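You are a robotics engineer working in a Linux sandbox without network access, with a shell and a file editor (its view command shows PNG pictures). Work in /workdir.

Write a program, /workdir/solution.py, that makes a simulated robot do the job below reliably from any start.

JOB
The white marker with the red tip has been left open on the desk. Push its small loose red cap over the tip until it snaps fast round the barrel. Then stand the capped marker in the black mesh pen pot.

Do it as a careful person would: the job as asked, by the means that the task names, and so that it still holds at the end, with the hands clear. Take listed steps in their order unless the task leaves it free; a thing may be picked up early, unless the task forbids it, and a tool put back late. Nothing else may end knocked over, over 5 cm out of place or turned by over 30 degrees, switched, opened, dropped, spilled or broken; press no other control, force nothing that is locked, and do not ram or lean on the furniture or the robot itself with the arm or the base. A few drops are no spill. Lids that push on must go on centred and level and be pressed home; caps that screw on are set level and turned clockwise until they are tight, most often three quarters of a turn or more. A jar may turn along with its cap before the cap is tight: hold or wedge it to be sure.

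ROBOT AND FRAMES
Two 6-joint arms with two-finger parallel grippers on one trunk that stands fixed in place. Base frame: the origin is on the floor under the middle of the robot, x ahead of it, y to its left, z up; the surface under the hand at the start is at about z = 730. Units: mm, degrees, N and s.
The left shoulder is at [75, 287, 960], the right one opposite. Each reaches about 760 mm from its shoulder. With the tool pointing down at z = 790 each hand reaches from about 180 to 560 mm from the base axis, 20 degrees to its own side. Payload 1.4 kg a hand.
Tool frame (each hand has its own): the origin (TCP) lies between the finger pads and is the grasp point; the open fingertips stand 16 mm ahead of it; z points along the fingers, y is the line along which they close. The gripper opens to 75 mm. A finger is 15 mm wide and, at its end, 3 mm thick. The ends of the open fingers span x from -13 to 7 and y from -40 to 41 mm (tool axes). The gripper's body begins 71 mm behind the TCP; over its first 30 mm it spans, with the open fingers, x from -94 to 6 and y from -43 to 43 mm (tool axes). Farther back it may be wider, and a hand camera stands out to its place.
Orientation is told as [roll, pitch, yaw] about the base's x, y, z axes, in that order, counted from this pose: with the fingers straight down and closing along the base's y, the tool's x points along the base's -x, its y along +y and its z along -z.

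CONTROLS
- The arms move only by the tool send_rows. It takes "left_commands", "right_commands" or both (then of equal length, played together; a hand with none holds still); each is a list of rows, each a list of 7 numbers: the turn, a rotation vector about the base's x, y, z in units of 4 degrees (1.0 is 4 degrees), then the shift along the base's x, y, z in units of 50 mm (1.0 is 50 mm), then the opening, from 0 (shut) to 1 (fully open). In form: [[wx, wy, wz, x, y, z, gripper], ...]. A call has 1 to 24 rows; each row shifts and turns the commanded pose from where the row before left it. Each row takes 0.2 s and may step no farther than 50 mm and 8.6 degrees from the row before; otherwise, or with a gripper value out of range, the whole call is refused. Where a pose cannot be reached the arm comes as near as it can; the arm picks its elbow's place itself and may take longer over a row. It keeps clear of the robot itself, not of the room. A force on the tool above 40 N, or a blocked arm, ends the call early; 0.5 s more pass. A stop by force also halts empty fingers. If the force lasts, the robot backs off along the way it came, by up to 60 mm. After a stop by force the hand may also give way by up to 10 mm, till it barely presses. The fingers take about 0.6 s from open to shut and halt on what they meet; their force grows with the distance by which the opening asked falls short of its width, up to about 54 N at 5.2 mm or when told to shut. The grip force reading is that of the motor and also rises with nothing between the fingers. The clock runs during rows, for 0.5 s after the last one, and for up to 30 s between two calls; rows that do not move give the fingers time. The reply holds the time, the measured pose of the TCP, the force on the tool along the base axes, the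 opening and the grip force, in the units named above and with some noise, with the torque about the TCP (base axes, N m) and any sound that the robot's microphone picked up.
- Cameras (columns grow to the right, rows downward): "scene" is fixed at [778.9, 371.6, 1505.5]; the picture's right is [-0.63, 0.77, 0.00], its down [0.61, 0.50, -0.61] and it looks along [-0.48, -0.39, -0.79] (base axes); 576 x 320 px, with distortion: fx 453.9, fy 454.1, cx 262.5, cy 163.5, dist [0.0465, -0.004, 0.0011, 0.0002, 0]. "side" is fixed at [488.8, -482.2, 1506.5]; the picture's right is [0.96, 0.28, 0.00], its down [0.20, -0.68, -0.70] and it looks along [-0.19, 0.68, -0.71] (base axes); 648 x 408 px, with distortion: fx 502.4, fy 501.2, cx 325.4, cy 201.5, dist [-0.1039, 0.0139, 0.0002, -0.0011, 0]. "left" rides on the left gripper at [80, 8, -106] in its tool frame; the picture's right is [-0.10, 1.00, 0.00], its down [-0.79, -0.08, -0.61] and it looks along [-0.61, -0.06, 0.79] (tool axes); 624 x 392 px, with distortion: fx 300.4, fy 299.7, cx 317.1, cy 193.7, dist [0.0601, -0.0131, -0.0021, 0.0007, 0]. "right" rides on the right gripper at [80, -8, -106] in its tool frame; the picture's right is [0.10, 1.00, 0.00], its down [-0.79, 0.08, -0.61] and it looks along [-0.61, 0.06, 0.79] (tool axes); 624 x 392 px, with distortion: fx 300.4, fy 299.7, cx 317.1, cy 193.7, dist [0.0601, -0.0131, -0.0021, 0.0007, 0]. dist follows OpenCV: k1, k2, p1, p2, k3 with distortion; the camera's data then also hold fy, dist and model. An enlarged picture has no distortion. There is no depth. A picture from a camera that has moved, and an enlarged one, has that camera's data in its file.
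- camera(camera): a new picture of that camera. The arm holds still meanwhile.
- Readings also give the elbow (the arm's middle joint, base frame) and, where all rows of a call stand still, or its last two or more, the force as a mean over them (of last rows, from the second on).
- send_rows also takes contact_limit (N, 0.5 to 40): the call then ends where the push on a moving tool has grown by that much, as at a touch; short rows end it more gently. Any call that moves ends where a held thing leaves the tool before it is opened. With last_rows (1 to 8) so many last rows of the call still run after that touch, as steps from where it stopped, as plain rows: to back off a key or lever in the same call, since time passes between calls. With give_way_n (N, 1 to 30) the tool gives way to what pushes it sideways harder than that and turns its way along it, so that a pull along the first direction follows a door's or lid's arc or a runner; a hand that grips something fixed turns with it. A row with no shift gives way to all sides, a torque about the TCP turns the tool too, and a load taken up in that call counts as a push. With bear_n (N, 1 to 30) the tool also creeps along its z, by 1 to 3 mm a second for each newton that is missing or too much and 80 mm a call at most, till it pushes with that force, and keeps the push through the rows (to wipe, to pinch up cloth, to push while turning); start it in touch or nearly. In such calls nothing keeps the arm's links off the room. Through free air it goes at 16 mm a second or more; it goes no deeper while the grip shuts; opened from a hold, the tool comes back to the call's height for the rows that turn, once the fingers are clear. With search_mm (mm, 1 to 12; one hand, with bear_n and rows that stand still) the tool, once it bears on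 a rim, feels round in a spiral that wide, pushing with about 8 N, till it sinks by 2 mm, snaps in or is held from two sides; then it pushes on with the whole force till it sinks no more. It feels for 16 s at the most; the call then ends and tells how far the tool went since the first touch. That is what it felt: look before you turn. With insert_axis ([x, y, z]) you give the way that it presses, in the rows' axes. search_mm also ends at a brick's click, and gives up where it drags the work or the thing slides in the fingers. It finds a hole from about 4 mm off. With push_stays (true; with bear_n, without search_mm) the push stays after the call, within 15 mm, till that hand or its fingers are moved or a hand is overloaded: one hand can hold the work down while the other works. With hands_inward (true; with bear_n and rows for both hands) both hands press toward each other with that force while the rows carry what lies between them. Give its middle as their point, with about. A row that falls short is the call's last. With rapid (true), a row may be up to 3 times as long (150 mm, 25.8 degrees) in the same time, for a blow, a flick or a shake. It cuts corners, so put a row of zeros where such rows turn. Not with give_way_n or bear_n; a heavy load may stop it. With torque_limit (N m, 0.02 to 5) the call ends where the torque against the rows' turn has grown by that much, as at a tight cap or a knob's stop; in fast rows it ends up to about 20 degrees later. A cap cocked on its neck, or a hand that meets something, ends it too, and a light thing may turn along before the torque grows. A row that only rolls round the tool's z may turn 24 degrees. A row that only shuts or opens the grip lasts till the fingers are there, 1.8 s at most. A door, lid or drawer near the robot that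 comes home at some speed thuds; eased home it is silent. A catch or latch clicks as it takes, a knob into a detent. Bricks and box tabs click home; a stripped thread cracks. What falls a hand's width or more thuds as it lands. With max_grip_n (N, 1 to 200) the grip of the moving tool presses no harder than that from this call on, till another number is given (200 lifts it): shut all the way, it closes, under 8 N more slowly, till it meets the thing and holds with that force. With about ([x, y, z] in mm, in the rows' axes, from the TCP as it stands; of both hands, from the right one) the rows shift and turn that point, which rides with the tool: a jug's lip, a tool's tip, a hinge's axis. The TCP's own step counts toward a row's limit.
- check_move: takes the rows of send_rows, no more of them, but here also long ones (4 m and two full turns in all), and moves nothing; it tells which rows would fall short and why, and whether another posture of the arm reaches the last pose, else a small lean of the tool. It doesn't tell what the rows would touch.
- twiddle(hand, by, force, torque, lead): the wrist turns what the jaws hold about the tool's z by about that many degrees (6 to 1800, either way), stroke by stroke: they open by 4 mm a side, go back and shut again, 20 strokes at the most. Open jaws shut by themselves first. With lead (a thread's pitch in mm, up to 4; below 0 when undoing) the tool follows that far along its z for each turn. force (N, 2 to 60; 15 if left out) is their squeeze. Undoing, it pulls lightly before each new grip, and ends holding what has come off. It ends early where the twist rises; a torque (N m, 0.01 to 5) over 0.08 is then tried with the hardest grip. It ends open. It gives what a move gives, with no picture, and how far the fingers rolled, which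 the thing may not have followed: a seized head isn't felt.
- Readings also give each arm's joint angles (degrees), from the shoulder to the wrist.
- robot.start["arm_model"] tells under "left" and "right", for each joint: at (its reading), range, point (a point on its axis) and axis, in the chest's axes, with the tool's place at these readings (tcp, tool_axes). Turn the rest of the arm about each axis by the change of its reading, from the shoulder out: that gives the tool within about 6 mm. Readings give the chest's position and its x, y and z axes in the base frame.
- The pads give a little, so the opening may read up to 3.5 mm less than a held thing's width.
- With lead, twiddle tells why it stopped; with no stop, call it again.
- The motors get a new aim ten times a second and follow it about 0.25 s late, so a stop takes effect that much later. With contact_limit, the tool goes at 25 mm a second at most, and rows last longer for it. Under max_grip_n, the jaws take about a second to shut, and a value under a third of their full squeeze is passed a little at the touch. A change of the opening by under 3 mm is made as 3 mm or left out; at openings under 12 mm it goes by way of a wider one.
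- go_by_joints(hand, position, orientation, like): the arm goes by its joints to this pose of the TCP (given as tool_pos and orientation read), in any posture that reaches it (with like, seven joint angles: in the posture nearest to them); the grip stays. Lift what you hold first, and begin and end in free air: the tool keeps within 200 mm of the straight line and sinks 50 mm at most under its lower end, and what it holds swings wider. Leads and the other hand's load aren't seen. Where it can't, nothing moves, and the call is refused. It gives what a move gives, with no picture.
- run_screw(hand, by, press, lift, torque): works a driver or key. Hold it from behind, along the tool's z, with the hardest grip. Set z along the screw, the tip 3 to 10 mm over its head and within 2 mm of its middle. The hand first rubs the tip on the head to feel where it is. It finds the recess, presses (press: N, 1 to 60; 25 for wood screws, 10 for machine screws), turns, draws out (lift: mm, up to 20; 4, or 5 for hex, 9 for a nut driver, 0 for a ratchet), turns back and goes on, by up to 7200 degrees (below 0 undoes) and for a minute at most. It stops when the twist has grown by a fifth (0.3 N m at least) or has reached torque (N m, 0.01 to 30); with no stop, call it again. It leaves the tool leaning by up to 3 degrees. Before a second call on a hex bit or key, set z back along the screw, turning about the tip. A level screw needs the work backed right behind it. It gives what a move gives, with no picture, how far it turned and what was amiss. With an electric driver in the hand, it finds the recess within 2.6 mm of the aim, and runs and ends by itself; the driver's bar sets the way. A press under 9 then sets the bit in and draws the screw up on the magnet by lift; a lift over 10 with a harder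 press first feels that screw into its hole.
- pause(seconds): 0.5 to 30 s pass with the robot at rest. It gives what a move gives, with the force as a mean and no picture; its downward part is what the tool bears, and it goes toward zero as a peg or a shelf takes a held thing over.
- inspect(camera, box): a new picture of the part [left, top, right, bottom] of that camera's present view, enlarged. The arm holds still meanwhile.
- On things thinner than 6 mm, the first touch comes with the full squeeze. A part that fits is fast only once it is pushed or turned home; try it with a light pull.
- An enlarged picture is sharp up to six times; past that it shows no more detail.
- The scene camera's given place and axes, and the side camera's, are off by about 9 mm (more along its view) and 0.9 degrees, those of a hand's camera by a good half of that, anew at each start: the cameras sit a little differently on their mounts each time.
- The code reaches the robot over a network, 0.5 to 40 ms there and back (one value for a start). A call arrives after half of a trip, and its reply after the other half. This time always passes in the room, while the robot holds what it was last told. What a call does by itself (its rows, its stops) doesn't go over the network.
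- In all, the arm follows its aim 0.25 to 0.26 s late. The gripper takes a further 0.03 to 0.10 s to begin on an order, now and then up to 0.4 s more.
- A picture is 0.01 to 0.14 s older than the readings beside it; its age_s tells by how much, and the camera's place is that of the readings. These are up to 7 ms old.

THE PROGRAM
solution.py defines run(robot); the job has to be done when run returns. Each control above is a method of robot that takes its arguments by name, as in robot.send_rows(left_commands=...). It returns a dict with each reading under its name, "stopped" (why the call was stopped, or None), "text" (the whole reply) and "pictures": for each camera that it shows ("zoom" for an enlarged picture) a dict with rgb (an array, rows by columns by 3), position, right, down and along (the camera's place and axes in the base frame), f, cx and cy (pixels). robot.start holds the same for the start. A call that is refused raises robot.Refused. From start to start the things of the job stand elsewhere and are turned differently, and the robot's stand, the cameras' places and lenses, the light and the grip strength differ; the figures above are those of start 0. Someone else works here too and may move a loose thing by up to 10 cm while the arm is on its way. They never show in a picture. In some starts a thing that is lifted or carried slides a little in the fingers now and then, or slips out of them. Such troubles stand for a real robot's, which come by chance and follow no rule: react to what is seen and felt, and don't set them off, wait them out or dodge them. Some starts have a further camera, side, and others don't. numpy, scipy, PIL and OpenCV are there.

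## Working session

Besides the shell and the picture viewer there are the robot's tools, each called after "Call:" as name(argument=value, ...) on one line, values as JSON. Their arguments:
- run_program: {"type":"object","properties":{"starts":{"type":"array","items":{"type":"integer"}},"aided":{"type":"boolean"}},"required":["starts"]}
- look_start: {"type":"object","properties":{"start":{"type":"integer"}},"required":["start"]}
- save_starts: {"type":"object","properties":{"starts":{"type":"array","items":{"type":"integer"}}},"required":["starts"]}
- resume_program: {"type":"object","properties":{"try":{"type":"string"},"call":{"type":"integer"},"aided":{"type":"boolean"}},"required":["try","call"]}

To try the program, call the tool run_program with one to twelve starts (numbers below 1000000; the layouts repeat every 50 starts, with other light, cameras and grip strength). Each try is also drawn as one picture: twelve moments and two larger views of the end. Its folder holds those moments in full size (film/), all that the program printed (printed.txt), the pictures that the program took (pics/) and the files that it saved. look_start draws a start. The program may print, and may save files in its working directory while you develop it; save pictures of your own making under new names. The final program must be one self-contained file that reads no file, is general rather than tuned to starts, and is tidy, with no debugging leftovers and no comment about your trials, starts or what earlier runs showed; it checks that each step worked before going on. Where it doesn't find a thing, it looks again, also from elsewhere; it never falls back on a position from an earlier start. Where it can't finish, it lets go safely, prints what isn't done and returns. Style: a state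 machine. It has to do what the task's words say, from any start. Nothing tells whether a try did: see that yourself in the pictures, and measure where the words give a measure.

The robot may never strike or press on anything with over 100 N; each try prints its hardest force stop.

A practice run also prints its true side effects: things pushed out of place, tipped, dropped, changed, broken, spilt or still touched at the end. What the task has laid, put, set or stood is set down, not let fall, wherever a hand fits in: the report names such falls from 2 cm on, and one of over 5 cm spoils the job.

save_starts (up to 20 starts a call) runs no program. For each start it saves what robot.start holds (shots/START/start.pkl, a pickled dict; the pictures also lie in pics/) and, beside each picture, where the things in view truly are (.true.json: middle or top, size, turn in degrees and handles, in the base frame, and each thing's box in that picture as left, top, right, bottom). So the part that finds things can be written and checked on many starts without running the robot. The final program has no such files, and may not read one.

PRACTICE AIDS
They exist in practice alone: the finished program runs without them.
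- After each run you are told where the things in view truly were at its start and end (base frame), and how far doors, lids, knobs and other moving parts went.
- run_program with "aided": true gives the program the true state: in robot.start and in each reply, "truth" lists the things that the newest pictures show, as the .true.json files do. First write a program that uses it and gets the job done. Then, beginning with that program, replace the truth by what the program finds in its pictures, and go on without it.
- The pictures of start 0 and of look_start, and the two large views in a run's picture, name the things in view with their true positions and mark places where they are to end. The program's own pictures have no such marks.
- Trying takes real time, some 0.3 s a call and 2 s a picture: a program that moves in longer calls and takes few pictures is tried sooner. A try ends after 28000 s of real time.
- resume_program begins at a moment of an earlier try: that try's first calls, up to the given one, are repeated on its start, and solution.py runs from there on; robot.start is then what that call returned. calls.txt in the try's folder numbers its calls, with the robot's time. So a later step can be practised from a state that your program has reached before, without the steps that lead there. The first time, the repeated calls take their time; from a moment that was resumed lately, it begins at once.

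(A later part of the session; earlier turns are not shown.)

```bash
cd /workdir && cat src/c_arm.py src/d_plan.py
```

```text
# -------------------------------------------------------------------- arms

class Setback(Exception):
    """A step did not work; the job goes on from what is then seen and held."""


class Blocked(Setback):
    """A hand did not get to where it was sent."""


class Missing(Setback):
    """A thing cannot be found or reached."""


class Arm:
    """One arm: its kinematics, its latest readings and what it holds."""
    JOINTS = [0, 1, 3, 4, 5, 6]   # the readings have an idle third entry
    STIFFNESS = np.array([78.0, 78.0, 75.0, 9.5, 10.5, 10.0])  # N m per radian

    def __init__(self, name, start):
        self.name = name
        model = start["arm_model"][name]
        chest = pose(start["chest position"], np.transpose(start["chest axes"]))
        self.rest = np.array(model["at"], float)[self.JOINTS]
        self.limits = np.array(model["range"], float)[self.JOINTS]
        self.points = place(chest, np.array(model["point"])[self.JOINTS])
        self.axes = np.array([unit(chest[:3, :3] @ model["axis"][j]) for j in self.JOINTS])
        self.rest_pose = chest @ pose(model["tcp"], Rotation.from_matrix(np.transpose(model["tool_axes"])).as_matrix())
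        roll_point, roll_axis = self.points[5], self.axes[5]
        self.wrist = roll_point + roll_axis * ((self.points[4] - roll_point) @ roll_axis)
        self.outward = unit(self.points[4] - self.wrist)
        self.side = math.copysign(1, self.points[0][1])
        self.read(start)
        self.opening = min(1.0, self.gap / 75)
        self.nominal_camera = inverse(self.pose) @ camera_pose(start["pictures"][name])
        self.camera = self.nominal_camera
        self.calibrated = False
        self.load = None          # the held body, in the tool frame
        self.taken = None         # the same, as it was first taken
        self.source = None        # where it was taken: its centre and axis, and the fingers' closing line

    def read(self, reply):
        upright = Rotation.from_euler("xyz", reply[self.name + "_orientation"], degrees=True).as_matrix()
        self.pose = pose(reply[self.name + "_tool_pos"], upright @ np.diag([-1.0, 1.0, -1.0]))
        self.joints = np.array(reply[self.name + "_joint angles"], float)[self.JOINTS]
        self.gap = reply[self.name + "_finger_gap"]
        self.force = np.array(reply.get(self.name + "_mean force", reply[self.name + "_wrist_force"]), float)

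    def held(self, slack=(2.0, 1.5)):
        """The held body in the base frame."""
        return self.load.moved(self.pose, slack)

    def has_slid(self):
        """Whether the held body has moved far in the fingers since it was taken."""
        pad_now, pad_then = (place(inverse(body.pose), PAD) for body in (self.load, self.taken))
        return angle_between(self.load.axis, self.taken.axis) > 15 or abs(pad_now[2] - pad_then[2]) > 7 \
            or np.hypot(*pad_now[:2]) > 8

    def motion(self, joints):
        """How the link behind the first so many joints has moved from the rest posture."""
        motion = np.eye(4)
        for point, axis, angle, rest in zip(self.points, self.axes, joints, self.rest):
            motion = motion @ swing(point, turn(axis * (angle - rest)))
        return motion

    def forward(self, joints):
        return self.motion(joints) @ self.rest_pose

    def solve(self, goal):
        """The joint angles for a tool pose, limits aside, or None beyond the arm's length."""
        base, shoulder, elbow, bend = self.points[:4]
        pitch_axis, yaw_axis, roll_axis = self.axes[1], self.axes[4], self.axes[5]
        motion = goal @ inverse(self.rest_pose)
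        first = angle_about(self.axes[0], self.wrist - base, place(motion, self.wrist) - base)
        motion = swing(base, turn(-first * self.axes[0])) @ motion
        pointing = motion[:3, :3] @ roll_axis
        pitch = angle_about(pitch_axis, roll_axis, pointing)
        pitched = turn(pitch * pitch_axis)
        yaw = angle_about(yaw_axis, roll_axis, pitched.T @ pointing)
        rolled = (pitched @ turn(yaw * yaw_axis)).T @ motion[:3, :3]
        roll = angle_about(roll_axis, yaw_axis, rolled @ yaw_axis)
        span = place(motion, self.wrist) - pitched @ (self.wrist - bend) - shoulder
        upper, lower = elbow - shoulder, bend - elbow
        cosine = (span @ span - upper @ upper - lower @ lower) / (2 * np.linalg.norm(upper) * np.linalg.norm(lower))
        if abs(cosine) > 1:
            return None
        bent = angle_about(pitch_axis, upper, lower)
        third = math.copysign(math.degrees(math.acos(cosine)), bent) - bent
        second = angle_about(pitch_axis, upper + turn(third * pitch_axis) @ lower, span)
        joints = self.rest + [first, second, third, pitch - second - third, yaw, roll]
        middle = self.limits.mean(1)
        return (joints - middle + 180) % 360 - 180 + middle

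    def ease(self, goal):
        """Degrees left to the nearest joint limit or to the stretched elbow; negative out of reach."""
        joints = self.solve(goal)
        if joints is None:
            return -90.0
        return float(min((joints - self.limits[:, 0]).min(), (self.limits[:, 1] - joints).min(), joints[2] - 20))

    def within_limits(self, tool):
        """The tool at the same place, turned as far as it takes to keep the joints off their ends."""
        for _ in range(3):
            joints = self.solve(tool)
            if joints is not None:
                tool = pose(tool[:3, 3], self.forward(np.clip(joints, *(self.limits + (4, -4)).T))[:3, :3])
        return tool

    def pressing(self, tool, point, force):
        """The command under which the soft joints keep the tool where it is, with a force at a point."""
        joints = self.solve(tool)
        torques = []
        for k in range(6):
            link = self.motion(joints[:k])
            torques.append(link[:3, :3] @ self.axes[k] @ np.cross(point - place(link, self.points[k]), force) / 1000)
        return self.forward(joints + np.degrees(torques / self.STIFFNESS))

    def bearing(self, point):
        """The azimuth of a point from the arm's base."""
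        return angle_about(UP, X_AXIS, point - self.points[0])

    def reaching(self, point, tilt=0.0):
        """The tool at a point with a plain wrist, its fingers leaning outwards by tilt."""
        bearing = self.bearing(point)
        return pose(point, frame(heading(bearing, tilt - 90), heading(bearing + 90)))

    def path(self, start, goal, pace):
        """Poses along the straight line, easing in and out; wide turns go the joints' way round."""
        ends = [self.solve(start), self.solve(goal)]
        by_joints = twist(start, goal) > 25 and all(end is not None for end in ends)

        def at(share):
            tool = between(start, goal, share)
            if by_joints:
                tool[:3, :3] = self.forward(ends[0] + (ends[1] - ends[0]) * share)[:3, :3]
            return tool

        fastest = 8 * max(twist(at(k / 8), at((k + 1) / 8)) for k in range(8))
        count = math.ceil(1.5 * max(distance(start, goal) / pace, fastest / 7.0, 0.1))
        return [at(t * t * (3 - 2 * t)) for t in np.arange(1, count + 1) / count]

    def balls(self, tool):
        """Balls (x, y, z, radius) that cover the hand, the wrist and the forearm at a tool pose."""
        balls = [np.column_stack([place(tool, HAND_BALLS[:, :3]), HAND_BALLS[:, 3]])]
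        joints = self.solve(tool)
        if joints is not None:
            elbow, bend = self.points[2:4]
            forearm = place(self.motion(joints[:3]), np.linspace(elbow, bend, 6))
            motor = place(self.motion(joints[:4]), [self.wrist + self.outward * d for d in (35, 70)])
            balls.append(np.column_stack([np.vstack([forearm, motor]), np.full(8, LINK_RADIUS)]))
        return np.vstack(balls)

    def lowest(self, tool):
        """The height of the lowest point of the hand and its load at a tool pose."""
        heights = [*(place(tool, HAND_BALLS[:, :3])[:, 2] - HAND_BALLS[:, 3]), place(tool, (0, 0, 17))[2]]
        if self.load:
            heights.append(place(tool @ self.load.pose, self.load.shape.points())[:, 2].min())
        return min(heights)


def room_between(a, b):
    """The free distance between the balls of two arms, fingertips aside."""
    free = np.linalg.norm(a[:, None, :3] - b[:, :3], axis=2) - a[:, 3:] - b[:, 3]
    free[0, 0] = np.inf
    return float(free.min())


def room_to_pot(tool, pot):
    """The free distance between a hand and the pot."""
    if pot is None:
        return 100.0
    balls = place(tool, HAND_BALLS[:, :3])
    beside = np.linalg.norm(balls[:, :2] - pot[:2], axis=1) - POT_RADIUS
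    above = balls[:, 2] - DESK - POT_HEIGHT
    return float((np.hypot(beside.clip(0), above.clip(0)) - HAND_BALLS[:, 3]).min())


def room_to_trunk(tool):
    """The free distance between a hand and the beam that carries the arms."""
    balls = place(tool, HAND_BALLS[:, :3])
    return float((np.hypot((balls[:, 0] - 75).clip(0), (balls[:, 2] - 925).clip(0)) - HAND_BALLS[:, 3]).min())


class Rig:
    """Moves and pictures of the robot."""

    def __init__(self, robot):
        self.robot = robot
        self.left, self.right = Arm("left", robot.start), Arm("right", robot.start)
        self.arms = {"left": self.left, "right": self.right}
        self.lenses = robot.start["pictures"]
        self.fixed = [name for name in self.lenses if name not in self.arms]
        self.sounds = ""
        self.reply = robot.start  #dbg

    def other(self, arm):
        return self.right if arm is self.left else self.left

    def take_in(self, reply):
        self.sounds += str(reply.get("heard", ""))
        lost = []
        for arm in self.arms.values():
            arm.read(reply)
            if arm.load and arm.gap < 12:
                lost.append(arm.load.shape.name)
                arm.load = None
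        if reply["stopped"]: note("STOP", reply["stopped"])  #dbg
        extra = [t for t in reply["text"].split("\n") if not t.startswith(("left", "right", "chest", "t:", "stopped"))]  #dbg
        extra += [t for t in reply["text"].split("\n") if "out of reach" in t]  #dbg
        self.reply = reply  #dbg
        if extra: note("TEXT", extra)  #dbg
        if lost:
            raise Setback(f"the {lost[0]} slipped out of the fingers")
        if reply["stopped"]:
            raise Blocked(reply["stopped"])

    def play(self, paths):
        """Step each arm's command through its list of poses, the first being where it starts from."""
        rows = {arm.name + "_commands": [[*(turn_of(b[:3, :3] @ a[:3, :3].T) / 4).tolist(),
                                          *((b - a)[:3, 3] / 50).tolist(), arm.opening]
                                         for a, b in zip(poses, poses[1:])] for arm, poses in paths.items()}
        for first in range(0, max(map(len, rows.values())), 24):
            self.take_in(self.robot.send_rows(**{key: part[first:first + 24] for key, part in rows.items()}))

    def follow(self, arm, poses):
        self.play({arm: [arm.pose, *poses]})
        if distance(arm.pose, poses[-1]) > 25:
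            raise Blocked(f"the {arm.name} arm fell short of its aim")

    def move(self, arm, goal, pace=18.0, within=None, corrections=4):
        """Go straight to a pose; with within, go on correcting until the reading is that near."""
        self.follow(arm, arm.path(arm.pose, goal, pace))
        misses = [round(distance(arm.pose, goal), 1)]  #dbg
        for gain in (1.0, 0.7, 0.6, 0.6)[:corrections if within else 0]:
            before, miss = arm.pose, distance(arm.pose, goal)
            if miss < within and twist(arm.pose, goal) < max(within, 0.8):
                break
            self.follow(arm, arm.path(arm.pose, between(arm.pose, goal, gain), pace))
            misses.append(round(distance(arm.pose, goal), 1))  #dbg
            if misses[-1] > 8: note("MISSES", misses, arm.joints, arm.force)  #dbg
            if miss > 10 and distance(arm.pose, before) < 0.25 * gain * miss:
                raise Blocked(f"something holds the {arm.name} hand up")

    def rise(self, arm):
        """Lift the hand straight up until all of it is above the things on the desk."""
        lift = CLEAR - arm.lowest(arm.pose)
        if lift > 6:
            self.move(arm, arm.within_limits(shifted(arm.pose, UP * lift)), within=7.0)

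    def make_way(self, arm, poses):
        """Move a hand aside until it is clear of the other hand's poses."""
        swept = np.vstack([self.other(arm).balls(p) for p in poses])
        if room_between(arm.balls(arm.pose), swept) > 25:
            return
        aside = shifted(arm.pose, UP * max(0.0, CLEAR - arm.lowest(arm.pose)))
        while room_between(arm.balls(aside), swept) < 45:
            aside = shifted(aside, Y_AXIS * arm.side * 15)
        if arm.ease(aside) < 5:
            aside = arm.reaching(np.array([380.0, 300.0 * arm.side, 900.0]))
        self.rise(arm)
        self.follow(arm, self.route(arm, aside))

    def route(self, arm, goal):
        """Poses that lead over the things on the desk to a place above the goal."""
        def lifted(tool):
            return shifted(tool, UP * max(0.0, CLEAR - arm.lowest(tool)))
        return [lifted(arm.within_limits(lifted(p))) for p in arm.path(lifted(arm.pose), lifted(goal), pace=28.0)]

    def travel(self, arm, goal, then=(), within=None):
        """Go to a pose over the things on the desk, with the other hand clear of it and of later poses."""
        route = self.route(arm, goal)
        self.make_way(self.other(arm), [*route, goal, *then])
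        self.rise(arm)
        self.follow(arm, self.route(arm, goal))
        if within or distance(route[-1], goal) > 1:
            self.move(arm, goal, within=within)

    def grip(self, arm, gap):
        arm.opening = gap / 75
        self.play({arm: [arm.pose, arm.pose]})

    def view(self, name, picture):
        arm = self.arms.get(name)
        if arm is None:
            return View(picture, camera_pose(picture))
        view = View(picture, arm.pose @ arm.camera)
        view.mask_fingers(arm.pose, arm.gap)
        return view

    def look(self, name):
        return self.view(name, self.robot.camera(camera=name)["pictures"][name])

    def look_closely(self, name, points, margin):
        """An enlarged view of some points with a margin (mm) round them; None when they are out of sight."""
        lens, arm = self.lenses[name], self.arms.get(name)
        local = place(inverse(arm.pose @ arm.camera if arm else camera_pose(lens)), np.atleast_2d(points))
        if local[:, 2].min() < 30:
            return None
        size = np.array(lens["rgb"].shape[1::-1], float)
        pixels = local[:, :2] / local[:, 2:] * lens["f"] + (lens["cx"], lens["cy"])
        margin *= lens["f"] / local[:, 2].mean()
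        low, high = np.maximum(pixels.min(0) - margin, 0), np.minimum(pixels.max(0) + margin, size)
        if (high - low).min() < 8:
            return None
        half = size / 2 * np.clip(((high - low) / size).max(), 1 / 6, 1)
        centre = np.clip((low + high) / 2, half, size - half)
        box = np.rint([*(centre - half), *(centre + half)]).astype(int).tolist()
        return self.view(name, self.robot.inspect(camera=name, box=box)["pictures"]["zoom"])

    def calibrate(self, arm, picture):
        """Find where the hand's camera truly sits, from a picture of its open fingers."""
        camera, fit = camera_in_hand(View(picture, arm.nominal_camera), arm.gap)
        note("calib", arm.name, (camera[:3, 3] - arm.nominal_camera[:3, 3]).round(1), round(fit, 2))  #dbg
        if fit > 0.6:
            arm.camera, arm.calibrated = camera, True


# ---------------------------------------------------------------- planning

DIP = 6.5                         # how far the fingertips reach below a lying thing's axis
OPENING = 40.0                    # gap of the fingers round a thing they do not hold
MOST_LEAN = 38.0                  # of the fingers, with their tips at the desk
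RUN_UP = 110.0                    # how far from the marker's shoulder the cap starts


@dataclass(frozen=True, eq=False)
class Grip:
    """A way to take a thing that rests on the desk."""
    station: float                # where the pads meet it, along its axis
    side: np.ndarray              # level direction from the thing to the hand's camera
    lean: float                   # how far the fingers point away from that side

    def tool(self, body):
        sin, cos = math.sin(math.radians(self.lean)), math.cos(math.radians(self.lean))
        if body.standing:
            up = body.axis * np.sign(body.axis[2])
            side, depth = unit(across(self.side, up)), 0.0
        else:
            up, side = unit(across(UP, body.axis)), body.axis * np.sign(body.axis @ self.side)
            depth = (((FINGER[:, 0] - PAD[0]) * sin + FINGER[:, 2] * cos).max() - DIP) / cos
        axes = frame(-up * cos - side * sin, np.cross(side, up))
        return pose(body.at(self.station) - axes @ (PAD[0], 0, depth), axes)

    def hover(self, body, height):
        """The tool above its grip, drawn back as far as the camera needs to see the thing well."""
        tool = shifted(self.tool(body), UP * height)
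        off_centre = place(inverse(tool), body.middle)[0] - 10
        return shifted(tool, unit(across(self.side, UP)) * max(0.0, off_centre) * height / 120)


def comfort(arm, tool, pot):
    """Room of a tool pose to the joints' limits, the pot and the trunk: 1 is ample, below 0 too little."""
    ease = (arm.ease(tool) - 5) / 15
    if ease < 0:
        return ease
    return min(1.0, ease, (room_to_pot(tool, pot) - 10) / 30, room_to_trunk(tool) / 20)


def working_grips(body):
    """The grips from which the job can go on, the preferred ones first."""
    if body.shape is MARKER:
        return [Grip(-15.5, body.axis, lean) for lean in (0, 10, 20, -10, 30, -20)]
    if body.shape is CAPPED:
        return [Grip(25, -body.axis, lean) for lean in (-20, -10, 0)]
    if not body.standing:
        return [Grip(28, -body.axis, lean) for lean in (-30, -20, -10, 0)]
    if body.axis[2] < 0:
        return []
    clip = angle_about(UP, X_AXIS, body.pose[:3, 0])
    return [Grip(30, heading(clip + half + off), lean)
            for off in (0, -15, 15, -30, 30, -90, 90) for lean in (20, 30, 10) for half in (0, 180)]


def handling_grips(body):
    """Grips that are good enough to move a thing elsewhere."""
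    if body.standing:
        return [Grip(20 + 10 * body.axis[2], heading(a), 25) for a in range(0, 360, 20)]
    station = {MARKER: -35, CAP: 20, CAPPED: -27}[body.shape]
    return [Grip(station, body.axis * end, lean) for lean in (0, 15, -15, 30, -30) for end in (1, -1)]


def best_grip(arm, body, grips, pot):
    """The most comfortable of some grips, as (comfort, grip)."""
    def rate(grip):
        return min(comfort(arm, grip.tool(body), pot), comfort(arm, grip.hover(body, 120), pot))
    return max(((rate(grip), grip) for grip in grips), key=lambda entry: entry[0], default=(-1.0, None))


def meeting(left, right, home, pot, shunned):
    """Tool poses of both hands with the cap home on the marker, where the cameras look from two sides."""
    def ways(arm, spot, push, axis):
        for roll in range(0, 360, 15):
            tool = pose(spot, turn(axis * roll) @ frame(axis, UP)) @ inverse(arm.load.pose)
            rating = comfort(arm, tool, pot)
            if rating > 0 and arm is right:
                rating = min(rating, comfort(arm, shifted(tool, axis * RUN_UP), pot))
            if rating > 0 and arm.lowest(tool) > DESK + 80:
                pressed = arm.pressing(tool, spot, axis * push)
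                rating = min(rating, (arm.ease(pressed) - 3) / 10)
                eye = unit(across(place(tool, arm.camera[:3, 3]) - spot, axis))
                if rating > 0:
                    yield rating, tool, eye, arm.balls(tool), arm.balls(pressed)

    best = (0.0, None, None)
    for offset in ((50, -15, 125), (50, -15, 150), (0, -40, 150), (60, -70, 170)):
        spot = np.append(home[:2], DESK) + offset
        for azimuth, elevation in itertools.product(range(165, 300, 15), (30, 15, 45)):
            axis = heading(azimuth, elevation)
            lefts = list(ways(left, spot, 15.0, axis))
            appeal = 0.4 ** sum(angle_between(axis, other) < 25 for other in shunned)
            for a, b in itertools.product(lefts, ways(right, spot, -15.0, axis) if lefts else ()):
                rating = appeal * min(a[0], b[0]) * (1 - (a[2] @ b[2]) ** 2)
                if rating > best[0]:
                    rating *= min(1.0, (room_between(a[3], b[3]) - 10) / 20, (room_between(a[4], b[4]) + 20) / 25)
                    best = max(best, (rating, a[1], b[1]), key=lambda entry: entry[0])
        if best[0] > 0.75:
            break
    note("meeting", round(best[0], 2), spot.round(), None if best[1] is None else ((best[1] @ left.load.pose)[:3, 2].round(2), left.solve(best[1]).round(), right.solve(best[2]).round(), round(room_between(left.balls(best[1]), right.balls(best[2])))))  #dbg
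    return best[1:]


def holding(load, centre, axis, closing):
    """The tool pose that gives a load's centre and axis, with the fingers closing along a direction."""
    axes = frame(axis, closing) @ frame(load.axis, Y_AXIS).T
    return pose(centre - axes @ load.centre, axes)


def clear_of_desk(load, tool):
    """A tool pose for setting down, leaning no farther than the desk leaves room for the hand."""
    excess = angle_between(tool[:3, 2], -UP) - MOST_LEAN
    if excess <= 0:
        return tool
    eased = swing(tool[:3, 3], turn(unit(np.cross(tool[:3, 2], -UP)) * excess)) @ tool
    before, after = (place(t @ load.pose, load.shape.points())[:, 2].min() for t in (tool, eased))
    return shifted(eased, UP * (before - after))


def laying(arm, taker, spot, pot):
    """The tool pose that lays a load at a spot so that it is then easy to take in a working grip."""
    def rate(tool):
        laid = arm.load.moved(tool)
        return min(comfort(arm, tool, pot), comfort(arm, shifted(tool, UP * 110), pot),
                   best_grip(taker, laid, working_grips(laid), pot)[0])

    side = math.copysign(1, arm.load.axis[0])
    tools = [holding(arm.load, spot, heading(a), heading(a - 90) * side) for a in range(0, 360, 5)]
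    return max(((rate(tool), tool) for tool in tools), key=lambda entry: entry[0])


def standing_in(arm, pot):
    """The tool pose that stands the held marker on the pot's floor."""
    def option(slant, swerve):
        azimuth = arm.bearing(pot) + swerve
        axis = heading(azimuth, 90 - slant)
        centre = pot + UP * (POT_FLOOR + 35) + axis * ((BARREL_LENGTH + CAP_LENGTH) / 2 - 35)
        tool = holding(arm.load, centre, axis, heading(azimuth + 90))
        rating = min(comfort(arm, shifted(tool, UP * lift), None) for lift in (0, POT_HEIGHT + 30))
        return rating - abs(slant) / 40 - abs(swerve) / 200, tool

    options = itertools.product((0, 5, -5, 10, -10), (0, 15, -15, 30, -30, 45, -45))
    rating, tool = max((option(*pair) for pair in options), key=lambda entry: entry[0])
    if rating < -0.4:
        raise Missing("the pot is out of reach")
    return tool


def viewpoint(arm, pot, reach, height, swerve, pan, pitch):
    """The tool pose whose camera is at a reach and height from the pot and looks past it by pan and pitch."""
    azimuth = arm.bearing(pot) + swerve
    eye = pot + UP * height - heading(azimuth) * reach
    along = heading(azimuth + pan, pitch - math.degrees(math.atan2(height - POT_HEIGHT / 2, reach)))
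    return pose(eye, frame(along, UP)) @ inverse(arm.camera)


def peeking(arm, pot, upright, shunned):
    """A tool pose, turned little from the upright one, whose camera sees the pot beside the held marker."""
    def option(reach, height, pan):
        tool = viewpoint(arm, pot, reach, height, -pan, pan, 14)
        rating = min(comfort(arm, tool, None), (arm.lowest(tool) - CLEAR + 15) / 10)
        tried = sum(distance(tool, other) < 50 for other in shunned)
        return rating - twist(tool, upright) / 100 - reach / 1000 - pan / 200 - 0.3 * tried, tool

    options = itertools.product((170, 210, 250, 290), (260, 290, 320), (22, -22))
    return max((option(*triple) for triple in options), key=lambda entry: entry[0])[1]


def watching(arm, pot, clear_of, shunned):
    """A tool pose, clear of some balls, whose camera sees the pot between the fingers."""
    def option(reach, height, swerve):
        tool = viewpoint(arm, pot, reach, height, swerve, 0, 8)
        rating = min(comfort(arm, tool, None), (arm.lowest(tool) - CLEAR) / 10,
                     (room_between(arm.balls(tool), clear_of) - 25) / 25)
        tried = sum(distance(tool, other) < 80 for other in shunned)
        return rating - reach / 1000 - abs(height / reach - 0.9) - abs(swerve - 15) / 300 - 0.5 * tried, tool

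    options = itertools.product((280, 340, 400, 470, 550), (280, 330, 380, 430), (15, 0, 30, -15))
    return max((option(*triple) for triple in options), key=lambda entry: entry[0])[1]
```

```bash
cd /workdir && cat src/e_scout.py src/f_job.py src/z_dbg.py build.py
```

```text
# ----------------------------------------------------------------- finding

class Scout:
    """Finds and measures things through the cameras."""
    LOOKOUTS = ((290, 130, 1000), (400, 250, 980), (240, 330, 1020))

    def __init__(self, rig):
        self.rig = rig

    def search(self, shape, views):
        """A shape resting on the desk, from plain views and close looks at the likeliest spots; or None."""
        if shape is POT:
            return self.search_pot(views)
        leads = [(guesses(view, shape, spot, 8)[0][0], name, spot)
                 for name, view in views.items() for spot in red_spots(view)]
        for match, name, spot in sorted(leads, key=lambda lead: -lead[0])[:6]:
            view = self.rig.look_closely(name, spot, 45 if shape is CAP else 90) if match > 0.35 else None
            body = view and recognise(view, shape, spot)
            show("search", view, [body])  #dbg
            if body:
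                return body
        return None

    def search_pot(self, views, near=None):
        """The pot, anywhere or near a place; or None."""
        leads = [(match, name, spot) for name, view in views.items()
                 for error in ((0, -18, 18, -36, 36) if name in self.rig.arms else (0,))
                 for match, spot in pot_spots(view, DESK + error)
                 if near is None or np.linalg.norm(spot - near) < 160]
        for match, name, spot in sorted(leads, key=lambda lead: -lead[0])[:4]:
            pot = Body(POT, pose(spot, np.eye(3)), (25.0, 3.0))
            view = self.rig.look_closely(name, place(pot.pose, POT.points()), 30)
            if view:
                pot = settle_pot(view, pot)
                show("pot", view, [pot])  #dbg
                note("pot", name, round(match, 2), spot.round(), round(pot.fit, 2), pot.at(0).round(), pot.axis.round(2))  #dbg
                if pot.fit > 0.55 and abs(pot.at(0)[2] - DESK) < 55 and angle_between(pot.axis, UP) < 12:
                    return pot
        return None

    def sight_pot(self, name, near):
        return self.search_pot({name: self.rig.look(name)}, near)

    def sight_over_pot(self, pot, marker):
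        """How far to the side of its reckoned place the right camera shows the end of the hanging marker.

        The camera must not have moved since it saw the pot.  Gives no offset if the barrel does not stand out.
        """
        view = self.rig.look_closely("right", np.vstack([place(pot.pose, POT.points()), marker.at(0)]), 20)
        seen = pot.shifted(0.0, (4.0, 1.5))
        track([view], [seen], (8, 6, 4, 3, 2, 2))
        note("still", round(seen.fit, 2), round(pot.fit, 2), (seen.middle - pot.middle).round(1))  #dbg
        if seen.fit < 0.7 * pot.fit or np.linalg.norm(seen.middle - pot.middle) > 8:
            raise Setback("the pot has moved")
        ray, end = unit(marker.centre - view.eye), marker.at(-BARREL_LENGTH)
        side = unit(np.cross(UP, ray))
        matches = {(shift, tilt): barrel_match(view, marker.moved(swing(end, turn(ray * tilt), side * shift)))
                   for shift in range(-36, 37) for tilt in np.arange(-9, 10, 1.5)}
        (shift, tilt), match = max(matches.items(), key=lambda entry: entry[1] - abs(entry[0][0]) / 250)
        show("over", view, [seen, marker.moved(swing(end, turn(ray * tilt), side * shift))])  #dbg
        note("over", round(match, 2), shift, tilt, (side * shift).round(1))  #dbg
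        return side * shift * (match > 0.55)

    def find(self, shape):
        """Search through all cameras as they stand, then with the empty hands at other places."""
        rig = self.rig
        for lookout in (None, *self.LOOKOUTS):
            for arm in rig.arms.values():
                if lookout and not arm.load:
                    rig.travel(arm, arm.reaching(np.array(lookout) * (1, arm.side, 1)))
            body = self.search(shape, {name: rig.look(name) for name in rig.lenses})
            if body:
                return body
        raise Missing(f"the {shape.name} is nowhere to be seen")

    def sight(self, arm, body, reach):
        """Where a thing is, from a close view of where it is thought to be; None if it is not there."""
        points = np.vstack([place(body.pose, body.shape.points(RED)), body.at(0 if body.shape is CAP else -20)])
        view = self.rig.look_closely(arm.name, points, reach + 10)
        if view is None:
            return None
        candidates = [body.shifted(0.0, (reach / 2, 3.0))]
        for room in (reach / 4, reach / 2, reach):
            slid = candidates[0].shifted(0.0)
            slide(view, slid, room)
            if all(distance(slid.pose, other.pose) > 1 for other in candidates):
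                candidates.append(slid)
        seen = max((settle_on(view, guess) for guess in candidates), key=lambda b: b.fit + 0.3 * b.barrel_fit)
        show("sight", view, [seen])  #dbg
        note("sight", body.shape.name, round(seen.fit, 2), round(seen.barrel_fit, 2), "moved", (seen.middle - body.middle).round(1), round(angle_between(seen.axis, body.axis), 1), "in tool", place(inverse(arm.pose), seen.pose[:3, 3]).round(1), (arm.pose[:3, :3].T @ seen.axis).round(2))  #dbg
        return seen if seen.fit > 0.6 and angle_between(seen.axis, body.axis) < 15 else None

    def check_load(self, arm):
        """Measure anew how a held thing sits in the fingers."""
        held = arm.held()
        view = self.rig.look_closely(arm.name, place(held.pose, held.shape.points(RED)), 25)
        seen = settle_held(view, held, arm.pose)
        show("held", view, [seen])  #dbg
        note("held", held.shape.name, round(seen.fit, 2), round(seen.barrel_fit, 2), "moved", ((seen.middle - held.middle) @ arm.pose[:3, :3]).round(1), round(angle_between(seen.axis, held.axis), 1), "in tool", place(inverse(arm.pose), seen.pose[:3, 3]).round(1), (arm.pose[:3, :3].T @ seen.axis).round(2))  #dbg
        if seen.fit > 0.6:
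            arm.load = seen.moved(inverse(arm.pose))

    def sight_joint(self, marker):
        """The held marker and cap, as the right arm reckons, from the cameras of both hands; or None."""
        rig, left, right = self.rig, self.rig.left, self.rig.right
        own, cap = left.held((3.0, 2.0)), right.held()
        near = rig.look_closely("right", np.vstack([marker.at(-25), cap.at(CAP_LENGTH)]), 20)
        far = rig.look_closely("left", np.vstack([own.at(-15), own.at(55)]), 20)
        if near is None or far is None:
            return None
        track([far], [own])
        left.load = own.moved(inverse(left.pose))
        track([near], [marker, cap])
        note("  single", place(inverse(marker.pose), cap.at(0)).round(1), round(angle_between(marker.axis, cap.axis), 1), round(marker.fit, 2), round(cap.fit, 2), "own", round(own.fit, 2), left.load.at(0).round(1))  #dbg
        tries = []
        for error in (0, -6, 6, -12, 12, -18, 18, -24, 24):
            pair = [marker.shifted(unit(marker.middle - near.eye) * error), cap.shifted(0.0)]
            views = [near, far.seen_from(pair[0].pose @ inverse(own.pose) @ far.camera)]
            views[1].mask_fingers(right.pose, right.gap)
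            track(views, pair)
            pair[1] = with_best_clip(views[1], pair[1])
            track(views, pair, (6, 4, 3, 2, 2))
            tries.append((min(body.fit for body in pair), pair))
            if tries[-1][0] >= max(t[0] for t in tries): best_views = views  #dbg
            if tries[-1][0] > 0.8:
                break
        fit, pair = max(tries, key=lambda entry: entry[0])
        for view in best_views: show("joint", view, pair)  #dbg
        note("joint", place(inverse(pair[0].pose), pair[1].at(0)).round(1), round(angle_between(pair[0].axis, pair[1].axis), 1), [round(t[0], 2) for t in tries])  #dbg
        return pair if fit > 0.5 else None

    def stands_in_pot(self, name, near):
        """Whether a camera shows the pot with the cap above its rim, upright or leaning."""
        pot = self.sight_pot(name, near)
        if pot is None:
            return False
        upright = shifted(pot.pose, pot.axis * (POT_FLOOR + BARREL_LENGTH))
        view = self.rig.look_closely(name, place(upright, CAP.middle), 70)
        if view is None:
            return False
        leanings = [np.zeros(3), *(heading(a) * lean for a in range(0, 360, 45) for lean in (14, 28))]
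        caps = [Body(CAP, swing(pot.at(35), turn(lean)) @ upright, (10.0, 6.0)) for lean in leanings]
        matches = [slide(view, cap, 25) for cap in caps]
        cap = max((settle_on(view, caps[k]) for k in np.argsort(matches)[-4:]), key=lambda cap: cap.fit)
        offset = place(inverse(pot.pose), cap.middle)
        show("inpot", view, [cap])  #dbg
        note("in pot", name, round(cap.fit, 2), offset.round(), round(angle_between(cap.axis, UP)))  #dbg
        return cap.fit > 0.55 and np.hypot(*offset[:2]) < 65 and abs(offset[2] - POT_HEIGHT - 15) < 30
# --------------------------------------------------------------------- job

class Job:
    """The job as a state machine: each state is a method that returns the next state."""
    MOST_SETBACKS = 14

    def __init__(self, robot):
        self.rig = Rig(robot)
        self.scout = Scout(self.rig)
        self.left, self.right = self.rig.left, self.rig.right
        self.leads = {}           # where things on the desk were last seen, by shape
        self.pot = None           # the middle of the pot's foot
        self.homes = {}           # where the marker and the cap were first taken from: free patches of the desk
        self.skew = np.eye(4)     # from the left arm's reckoning to the right arm's
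        self.engaged = None       # the marker's axis, while the cap is held at the tip or on it
        self.capped = False
        self.stand = None         # the left tool's pose with the marker on the pot's floor
        self.peek = None          # its pose for looking at the pot, while the marker may be in there
        self.tried_axes, self.tried_lookouts = [], []
        self.setbacks = 0
        self.trouble = ""

    def run(self):
        state = self.survey
        while state:
            note("==", state.__name__, self.rig.reply["t"])  #dbg
            try:
                fault(self, state.__name__)  #dbg
                state = state()
            except (Setback, self.rig.robot.Refused) as setback:
                note("SETBACK", setback)  #dbg
                self.trouble = str(setback)
                self.setbacks += 5 if isinstance(setback, Missing) else 1
                state = self.recover

    # ---- states that steer

    def survey(self):
        rig = self.rig
        pictures = rig.robot.start["pictures"]
        for arm in rig.arms.values():
            rig.calibrate(arm, pictures[arm.name])
        views = {name: rig.view(name, picture) for name, picture in pictures.items()}
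        self.leads = {shape: self.scout.search(shape, views) for shape in (MARKER, CAP, POT)}
        return self.choose

    def choose(self):
        """The next step, from what is done and what the hands hold."""
        if self.pot is None:
            self.pot = np.append(self.locate(POT).at(0)[:2], DESK)
        if not self.capped:
            if not self.right.load:
                return self.take_cap
            return self.line_up if self.left.load else self.take_marker
        if not self.left.load:
            return self.take_capped if self.peek is None else self.check_pot
        by_the_cap = place(inverse(self.left.load.pose), PAD)[2] > 5
        return self.carry_to_pot if by_the_cap else self.turn_round

    def recover(self):
        if self.setbacks > self.MOST_SETBACKS:
            return self.give_up
        self.draw_back()
        return self.choose

    def give_up(self):
        """Put down what is held, and tell what is left to do."""
        for step in (self.draw_back, lambda: self.put_back(self.right), lambda: self.put_back(self.left)):
            try:
                step()
            except (Setback, self.rig.robot.Refused) as setback:
                print(f"A hand could not be cleared: {setback}")
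        undone = "" if self.capped else "the cap is not on the marker, and "
        print(f"Not done: {undone}the marker does not stand in the pot ({self.trouble}).")

    def draw_back(self):
        """Draw the hands apart and up."""
        rig = self.rig
        for arm in rig.arms.values():
            if not arm.load:
                rig.grip(arm, OPENING)
        if self.engaged is not None:
            axis, self.engaged = self.engaged, None
            rig.move(self.right, shifted(self.right.pose, axis * 65), pace=8.0)
        for arm in rig.arms.values():
            rig.rise(arm)

    # ---- taking and laying down

    def take_cap(self):
        return self.fetch(self.right, CAP)

    def take_marker(self):
        return self.fetch(self.left, MARKER)

    def take_capped(self):
        return self.fetch(self.left, CAPPED)

    def turn_round(self):
        """Lay the capped marker down so that the same hand can take it by the cap."""
        self.lay_down(self.left, self.left)
        return self.choose

    def locate(self, shape):
        return self.leads.pop(shape, None) or self.scout.find(shape)

    def fetch(self, arm, shape):
        """Take a thing in a working grip; if it lies awkwardly for that, first move it."""
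        body = self.locate(shape)
        rating, grip = best_grip(arm, body, working_grips(body), self.pot)
        note("grip", round(rating, 2), grip and (grip.side.round(2), grip.lean))  #dbg
        if rating > 0:
            self.take(arm, body, grip)
            if shape is not CAPPED:
                self.check_grip(arm)
            return self.choose
        for helper in (arm, self.rig.other(arm)):
            rating, grip = best_grip(helper, body, handling_grips(body), self.pot)
            if rating > 0:
                self.put_back(helper)
                self.take(helper, body, grip)
                self.lay_down(helper, arm)
                self.setbacks += 1
                return self.choose
        raise Missing(f"the {shape.name} lies where no hand can take it")

    def take(self, arm, body, grip):
        """Take a thing from the desk, looking at it anew at every stage of the way down."""
        rig = self.rig
        arm.opening = OPENING / 75
        rig.travel(arm, grip.hover(body, 120), then=[grip.hover(body, 60), grip.tool(body)])
        if not arm.calibrated:
            rig.calibrate(arm, rig.look(arm.name).picture)
        for height, reach in ((120, 45), (60, 20), (20, 12), (6, 8), (6, 6), (6, 6)):
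            if height < 120:
                rig.move(arm, grip.hover(body, height), within=None if height > 30 else 1.5)
            seen = self.scout.sight(arm, body, reach)
            if seen is None:
                raise Setback(f"the {body.shape.name} is no longer where it was seen")
            body = seen
            rig.make_way(rig.other(arm), [grip.hover(body, 60), grip.tool(body)])
            if height < 10 and distance(arm.pose, grip.hover(body, height)) < 2.5:
                break
        rig.move(arm, grip.tool(body), pace=6.0, within=2.0, corrections=3)
        miss = place(inverse(arm.pose), grip.tool(body)[:3, 3])  #dbg
        rig.grip(arm, 0)
        note("gap", arm.gap, rig.reply[arm.name + "_finger_force"], "miss", miss.round(1), round(twist(arm.pose, grip.tool(body)), 1), "F", arm.force)  #dbg
        if not 14 < arm.gap < 24:
            raise Setback(f"the fingers missed the {body.shape.name}")
        load = body.moved(inverse(arm.pose))
        arm.load = arm.taken = load.shifted(-Y_AXIS * load.at(grip.station)[1])
        arm.source = (body.centre, body.axis, arm.pose[:3, 1])
        self.homes.setdefault(body.shape, body.centre - UP * (CAP_LENGTH / 2 - RADIUS) * body.standing)
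        rig.rise(arm)

    def check_grip(self, arm):
        """Measure a held part anew; if it has slid far in the fingers, put it back to be taken again."""
        self.scout.check_load(arm)
        if arm.has_slid():
            name = arm.load.shape.name
            self.draw_back()
            self.put_back(arm)
            raise Setback(f"the {name} slid in the fingers")

    def set_down(self, arm, tool):
        """Lower a load until the desk bears it, and let go."""
        rig = self.rig
        tool = clear_of_desk(arm.load, tool)
        rig.travel(arm, shifted(tool, UP * 55), then=[tool])
        with contextlib.suppress(Blocked):
            rig.move(arm, shifted(tool, UP * 10), within=2.5)
            rig.move(arm, shifted(tool, -UP * 3), pace=5.0)
        note("laid", (arm.pose - tool)[:3, 3].round(1), arm.force)  #dbg
        self.leads[arm.load.shape], arm.load = arm.held(), None
        rig.grip(arm, OPENING)
        rig.rise(arm)

    def put_back(self, arm):
        if arm.load:
            self.set_down(arm, holding(arm.load, *arm.source))

    def lay_down(self, arm, taker):
        self.scout.check_load(arm)
        rating, tool = laying(arm, taker, self.homes[CAP if arm.load.shape is CAP else MARKER], self.pot)
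        note("laying", round(rating, 2), arm.load.moved(tool).axis.round(2))  #dbg
        self.set_down(arm, tool)

    # ---- capping

    def line_up(self):
        """Bring the cap's mouth just in front of the tip."""
        rig, left, right = self.rig, self.left, self.right
        tool_left, tool_right = meeting(left, right, self.homes[MARKER], self.pot, self.tried_axes)
        if tool_left is None or len(self.tried_axes) == 3:
            self.tried_axes = []
            self.put_back(left)
            self.put_back(right)
            raise Setback("the parts would not go together as the hands held them")
        axis = left.load.moved(tool_left).axis
        self.tried_axes.append(axis)
        rig.travel(right, shifted(tool_right, axis * RUN_UP))
        rig.travel(left, tool_left, within=5.0)
        self.check_grip(left)
        self.engaged = axis
        rig.move(right, shifted(tool_right, axis * 70), within=4.0)
        self.check_grip(right)
        marker = self.scout.sight(right, left.held(), 30)
        if marker is None:
            raise Setback("the tip was not seen in front of the cap")
        self.skew = marker.pose @ inverse(left.held().pose)
        for gap, tolerance in ((42, 0.0), (36, 1.5), (36, 1.8), (36, 2.2), (36, 2.6), (36, 3.0)):
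            self.bring_cap(gap)
            pair = self.scout.sight_joint(left.held((4.0, 4.0)).moved(self.skew))
            if pair:
                marker, cap = pair
                right.load, self.skew = cap.moved(inverse(right.pose)), marker.pose @ inverse(left.held().pose)
                if np.hypot(*self.cap_offset()[:2]) < tolerance:
                    return self.slide_on
            elif tolerance:
                raise Setback("the tip and the cap were not seen together")
        raise Setback("the cap would not line up with the tip")

    def slide_on(self):
        for gap, corrections in ((31, 3), (25, 2), (18, 1), (10, 0), (0, 0)):
            self.bring_cap(gap, corrections)
            if self.cap_offset()[2] > gap + 8:
                raise Setback("the cap caught on the tip")
        return self.press_home

    def press_home(self):
        """Press harder until the cap snaps on, then try it with a light pull."""
        rig, left, right = self.rig, self.left, self.right
        joint, rest = left.held(), {left: left.pose, right: right.pose}

        def ramp(start, end):
            forces = [*np.linspace(start, end, 2 + int(abs(end - start) / 2)), end, end]
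            rig.play({arm: [arm.pressing(tool, joint.at(0), joint.axis * force * arm.side) for force in forces]
                      for arm, tool in rest.items()})
            note("ramp", end, self.cap_offset().round(1), "moved", [((a.pose - t)[:3, 3] @ joint.pose[:3, :3]).round(1).tolist() for a, t in rest.items()], [round(twist(a.pose, t), 1) for a, t in rest.items()], "F", [round(a.force @ joint.axis, 1) for a in rest], rig.sounds)  #dbg
            return end

        rig.sounds, force = "", 0.0
        while "snap" not in rig.sounds and force < 22:
            force = ramp(force, max(7.0, force + 3))
        ramp(force, 0.0)
        seated = self.cap_offset()[2]
        ramp(0.0, -3.0)
        given = self.cap_offset()[2] - seated
        ramp(-3.0, 0.0)
        if "snap" not in rig.sounds.rpartition("pop")[2] or seated > 6 or given > 7:
            raise Setback("the cap did not snap fast")
        return self.let_go_cap

    def let_go_cap(self):
        rig, left, right = self.rig, self.left, self.right
        cap = right.held()
        clip = inverse(self.skew @ left.pose)[:3, :3] @ cap.pose[:3, 1]
        left.load = Body(CAPPED, pose(left.load.at(0), frame(left.load.axis, clip)))
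        right.load, self.capped, self.engaged = None, True, None
        rig.grip(right, OPENING)
        rig.move(right, shifted(right.pose, cap.axis * 70))
        return self.choose

    def cap_offset(self):
        """The cap's mouth in the marker's frame."""
        return place(inverse(self.skew @ self.left.held().pose), self.right.held().at(0))

    def bring_cap(self, gap, corrections=4):
        """Put the cap on the marker's axis, its mouth a gap from the shoulder."""
        marker, cap = self.left.held().moved(self.skew), self.right.held()
        rotation = turn(np.degrees(np.cross(cap.axis, marker.axis)))
        goal = swing(cap.at(0), rotation, marker.at(gap) - cap.at(0)) @ self.right.pose
        self.rig.move(self.right, goal, pace=6.0, within=1.2, corrections=corrections)
        note("bring", gap, self.cap_offset().round(1), self.right.force, self.left.force)  #dbg

    # ---- standing it in the pot

    def carry_to_pot(self):
        """Hold the marker upright over the pot.

        The left camera measures the pot on the way but cannot see it from there, so the right
        camera watches that the pot stays where it is.
        """
        rig, scout, left, right = self.rig, self.scout, self.left, self.right
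        above = UP * (POT_HEIGHT + 18)
        scout.check_load(left)
        stand = standing_in(left, self.pot)
        self.peek = peeking(left, self.pot, stand, self.tried_lookouts)
        swept = np.vstack([left.balls(p) for p in (*rig.route(left, self.peek), shifted(stand, above), stand)])
        watch = watching(right, self.pot, swept, self.tried_lookouts)
        self.tried_lookouts += [self.peek, watch]
        right.opening = 1.0
        rig.travel(right, watch)
        rig.travel(left, self.peek)
        watched = scout.sight_pot("right", self.pot)
        pot = watched and scout.sight_pot("left", self.pot)
        if pot is None:
            self.pot = None
            raise Setback("the pot is no longer where it was seen")
        self.pot = np.append(pot.at(0)[:2], DESK)
        foot, skew = pot.at(POT_HEIGHT) - UP * POT_HEIGHT, watched.at(POT_HEIGHT) - pot.at(POT_HEIGHT)
        rig.travel(left, shifted(standing_in(left, foot), above + UP * 10))
        for _ in range(4):
            scout.check_load(left)
            stand = standing_in(left, foot)
            note("standing", left.solve(stand).round(), left.load.moved(stand).axis.round(2))  #dbg
            rig.move(left, shifted(stand, above), pace=10.0, within=2.5)
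            offset = scout.sight_over_pot(watched, left.held().shifted(skew))
            if "truth" in rig.robot.start: note("TRUE", [(t["name"], t["centre"], t.get("tilt")) for t in rig.robot.camera(camera="right")["truth"] if t["name"] in ("marker", "marker cap", "pen pot")])  #dbg
            self.stand, foot, skew = shifted(stand, -offset), foot - offset, skew + offset
            if np.linalg.norm(offset) < 8:
                return self.lower
        raise Setback("the marker would not line up with the pot")

    def lower(self):
        """Lower the marker until the pot's floor bears it, and let go."""
        rig, left = self.rig, self.left
        for height in (80, 45, 14):
            rig.move(left, shifted(self.stand, UP * height), pace=10.0, within=4.0)
        for _ in range(8):
            before = left.pose[2, 3]
            rig.move(left, shifted(left.pose, -UP * 4), pace=5.0)
            note("low", (left.pose - self.stand)[:3, 3].round(1), left.force)  #dbg
            if before - left.pose[2, 3] < 1.5 and before < self.stand[2, 3] + 8:
                break
        if "truth" in rig.robot.start: note("TRUE", [(t["name"], t["centre"], t.get("tilt")) for t in rig.robot.camera(camera="right")["truth"] if t["name"] in ("marker", "marker cap", "pen pot")])  #dbg
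        left.load = None
        rig.grip(left, OPENING)
        rig.move(left, shifted(left.pose, UP * 20 - left.pose[:3, 2] * 75), pace=10.0)
        return self.check_pot

    def check_pot(self):
        """Take the hand away and look whether the marker stands in the pot."""
        self.rig.travel(self.left, self.peek)
        self.peek = None
        if any(self.scout.stands_in_pot(name, self.pot) for name in ("left", "right", *self.rig.fixed)):
            print("Done: the capped marker stands in the pot.")
            return None
        raise Setback("the marker was not seen standing in the pot")


def run(robot):
    Job(robot).run()
np.set_printoptions(suppress=True, linewidth=200, legacy="1.25")  #dbg
DBG = {"n": 0, "robot": None}  #dbg
def note(*a):  #dbg
    with open("log.txt", "a") as f: print(*a, file=f)  #dbg
def show(tag, view, bodies):  #dbg
    if view is None: return  #dbg
    im = np.ascontiguousarray(view.raw[..., ::-1]).copy()  #dbg
    for b in bodies:  #dbg
        if b is None: continue  #dbg
        _, px, _, kinds = outline(view, b, [o for o in bodies if o is not None and o is not b])  #dbg
        for (u, v), k in zip(px, kinds): cv2.circle(im, (int(round(u)), int(round(v))), 0, (0, 255, 0) if k else (255, 255, 0), -1)  #dbg
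    for P in view.fingers: cv2.polylines(im, [np.rint(P).astype(np.int32)], True, (120, 60, 0), 1)  #dbg
    cv2.putText(im, tag + " " + " ".join(f"{b.fit:.2f}/{b.barrel_fit:.2f}" for b in bodies if b), (3, 380 if im.shape[0] > 385 else 310), 0, 0.5, (255, 255, 255), 1)  #dbg
    DBG["n"] += 1  #dbg
    cv2.imwrite(f"v{DBG['n']:03d}_{tag}.jpg", im, [cv2.IMWRITE_JPEG_QUALITY, 90])  #dbg
    pic = {k: v for k, v in view.picture.items() if k != "rgb"}  #dbg
    pic["png"] = cv2.imencode(".png", np.ascontiguousarray(view.picture["rgb"]))[1]  #dbg
    pickle.dump(dict(pic=pic, camera=view.camera, fingers=view.fingers, bodies=[(b.shape.name, b.pose, b.fit, b.barrel_fit) for b in bodies if b]), open(f"v{DBG['n']:03d}_{tag}.pkl", "wb"))  #dbg
def fault(job, name):  #dbg
    DBG[name] = DBG.get(name, 0) + 1  #dbg
    what = FAULTS.get((name, DBG[name]))  #dbg
    if what: note("FAULT", what)  #dbg
    if what in ("left", "right"):  #dbg
        arm = job.rig.arms[what]  #dbg
        job.rig.robot.send_rows(**{what + "_commands": [[0, 0, 0, 0, 0, 0, 0.45]] * 2})  #dbg
        job.rig.grip(arm, 0)  #dbg
    if what == "pot": job.pot = job.pot + heading(job.pot[0] * 37) * 90  #dbg
FAULTS = {}  #dbg
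import sys,glob,re
final='final' in sys.argv
out=''
for f in sorted(glob.glob('/workdir/src/*.py')): out+=open(f).read().rstrip('\n')+'\n\n\n'
if len(sys.argv)>1 and not final: out=out.replace('FAULTS = {}','FAULTS = '+sys.argv[1])
if final:
    out=''.join(l for l in out.splitlines(True) if not l.rstrip().endswith('#dbg'))
    out=re.sub(r'\n{4,}','\n\n\n',out)
out=out.rstrip('\n')+'\n'
compile(out,'solution.py','exec')
open('/workdir/solution.py','w').write(out); print(len(out.splitlines()),'lines')
```

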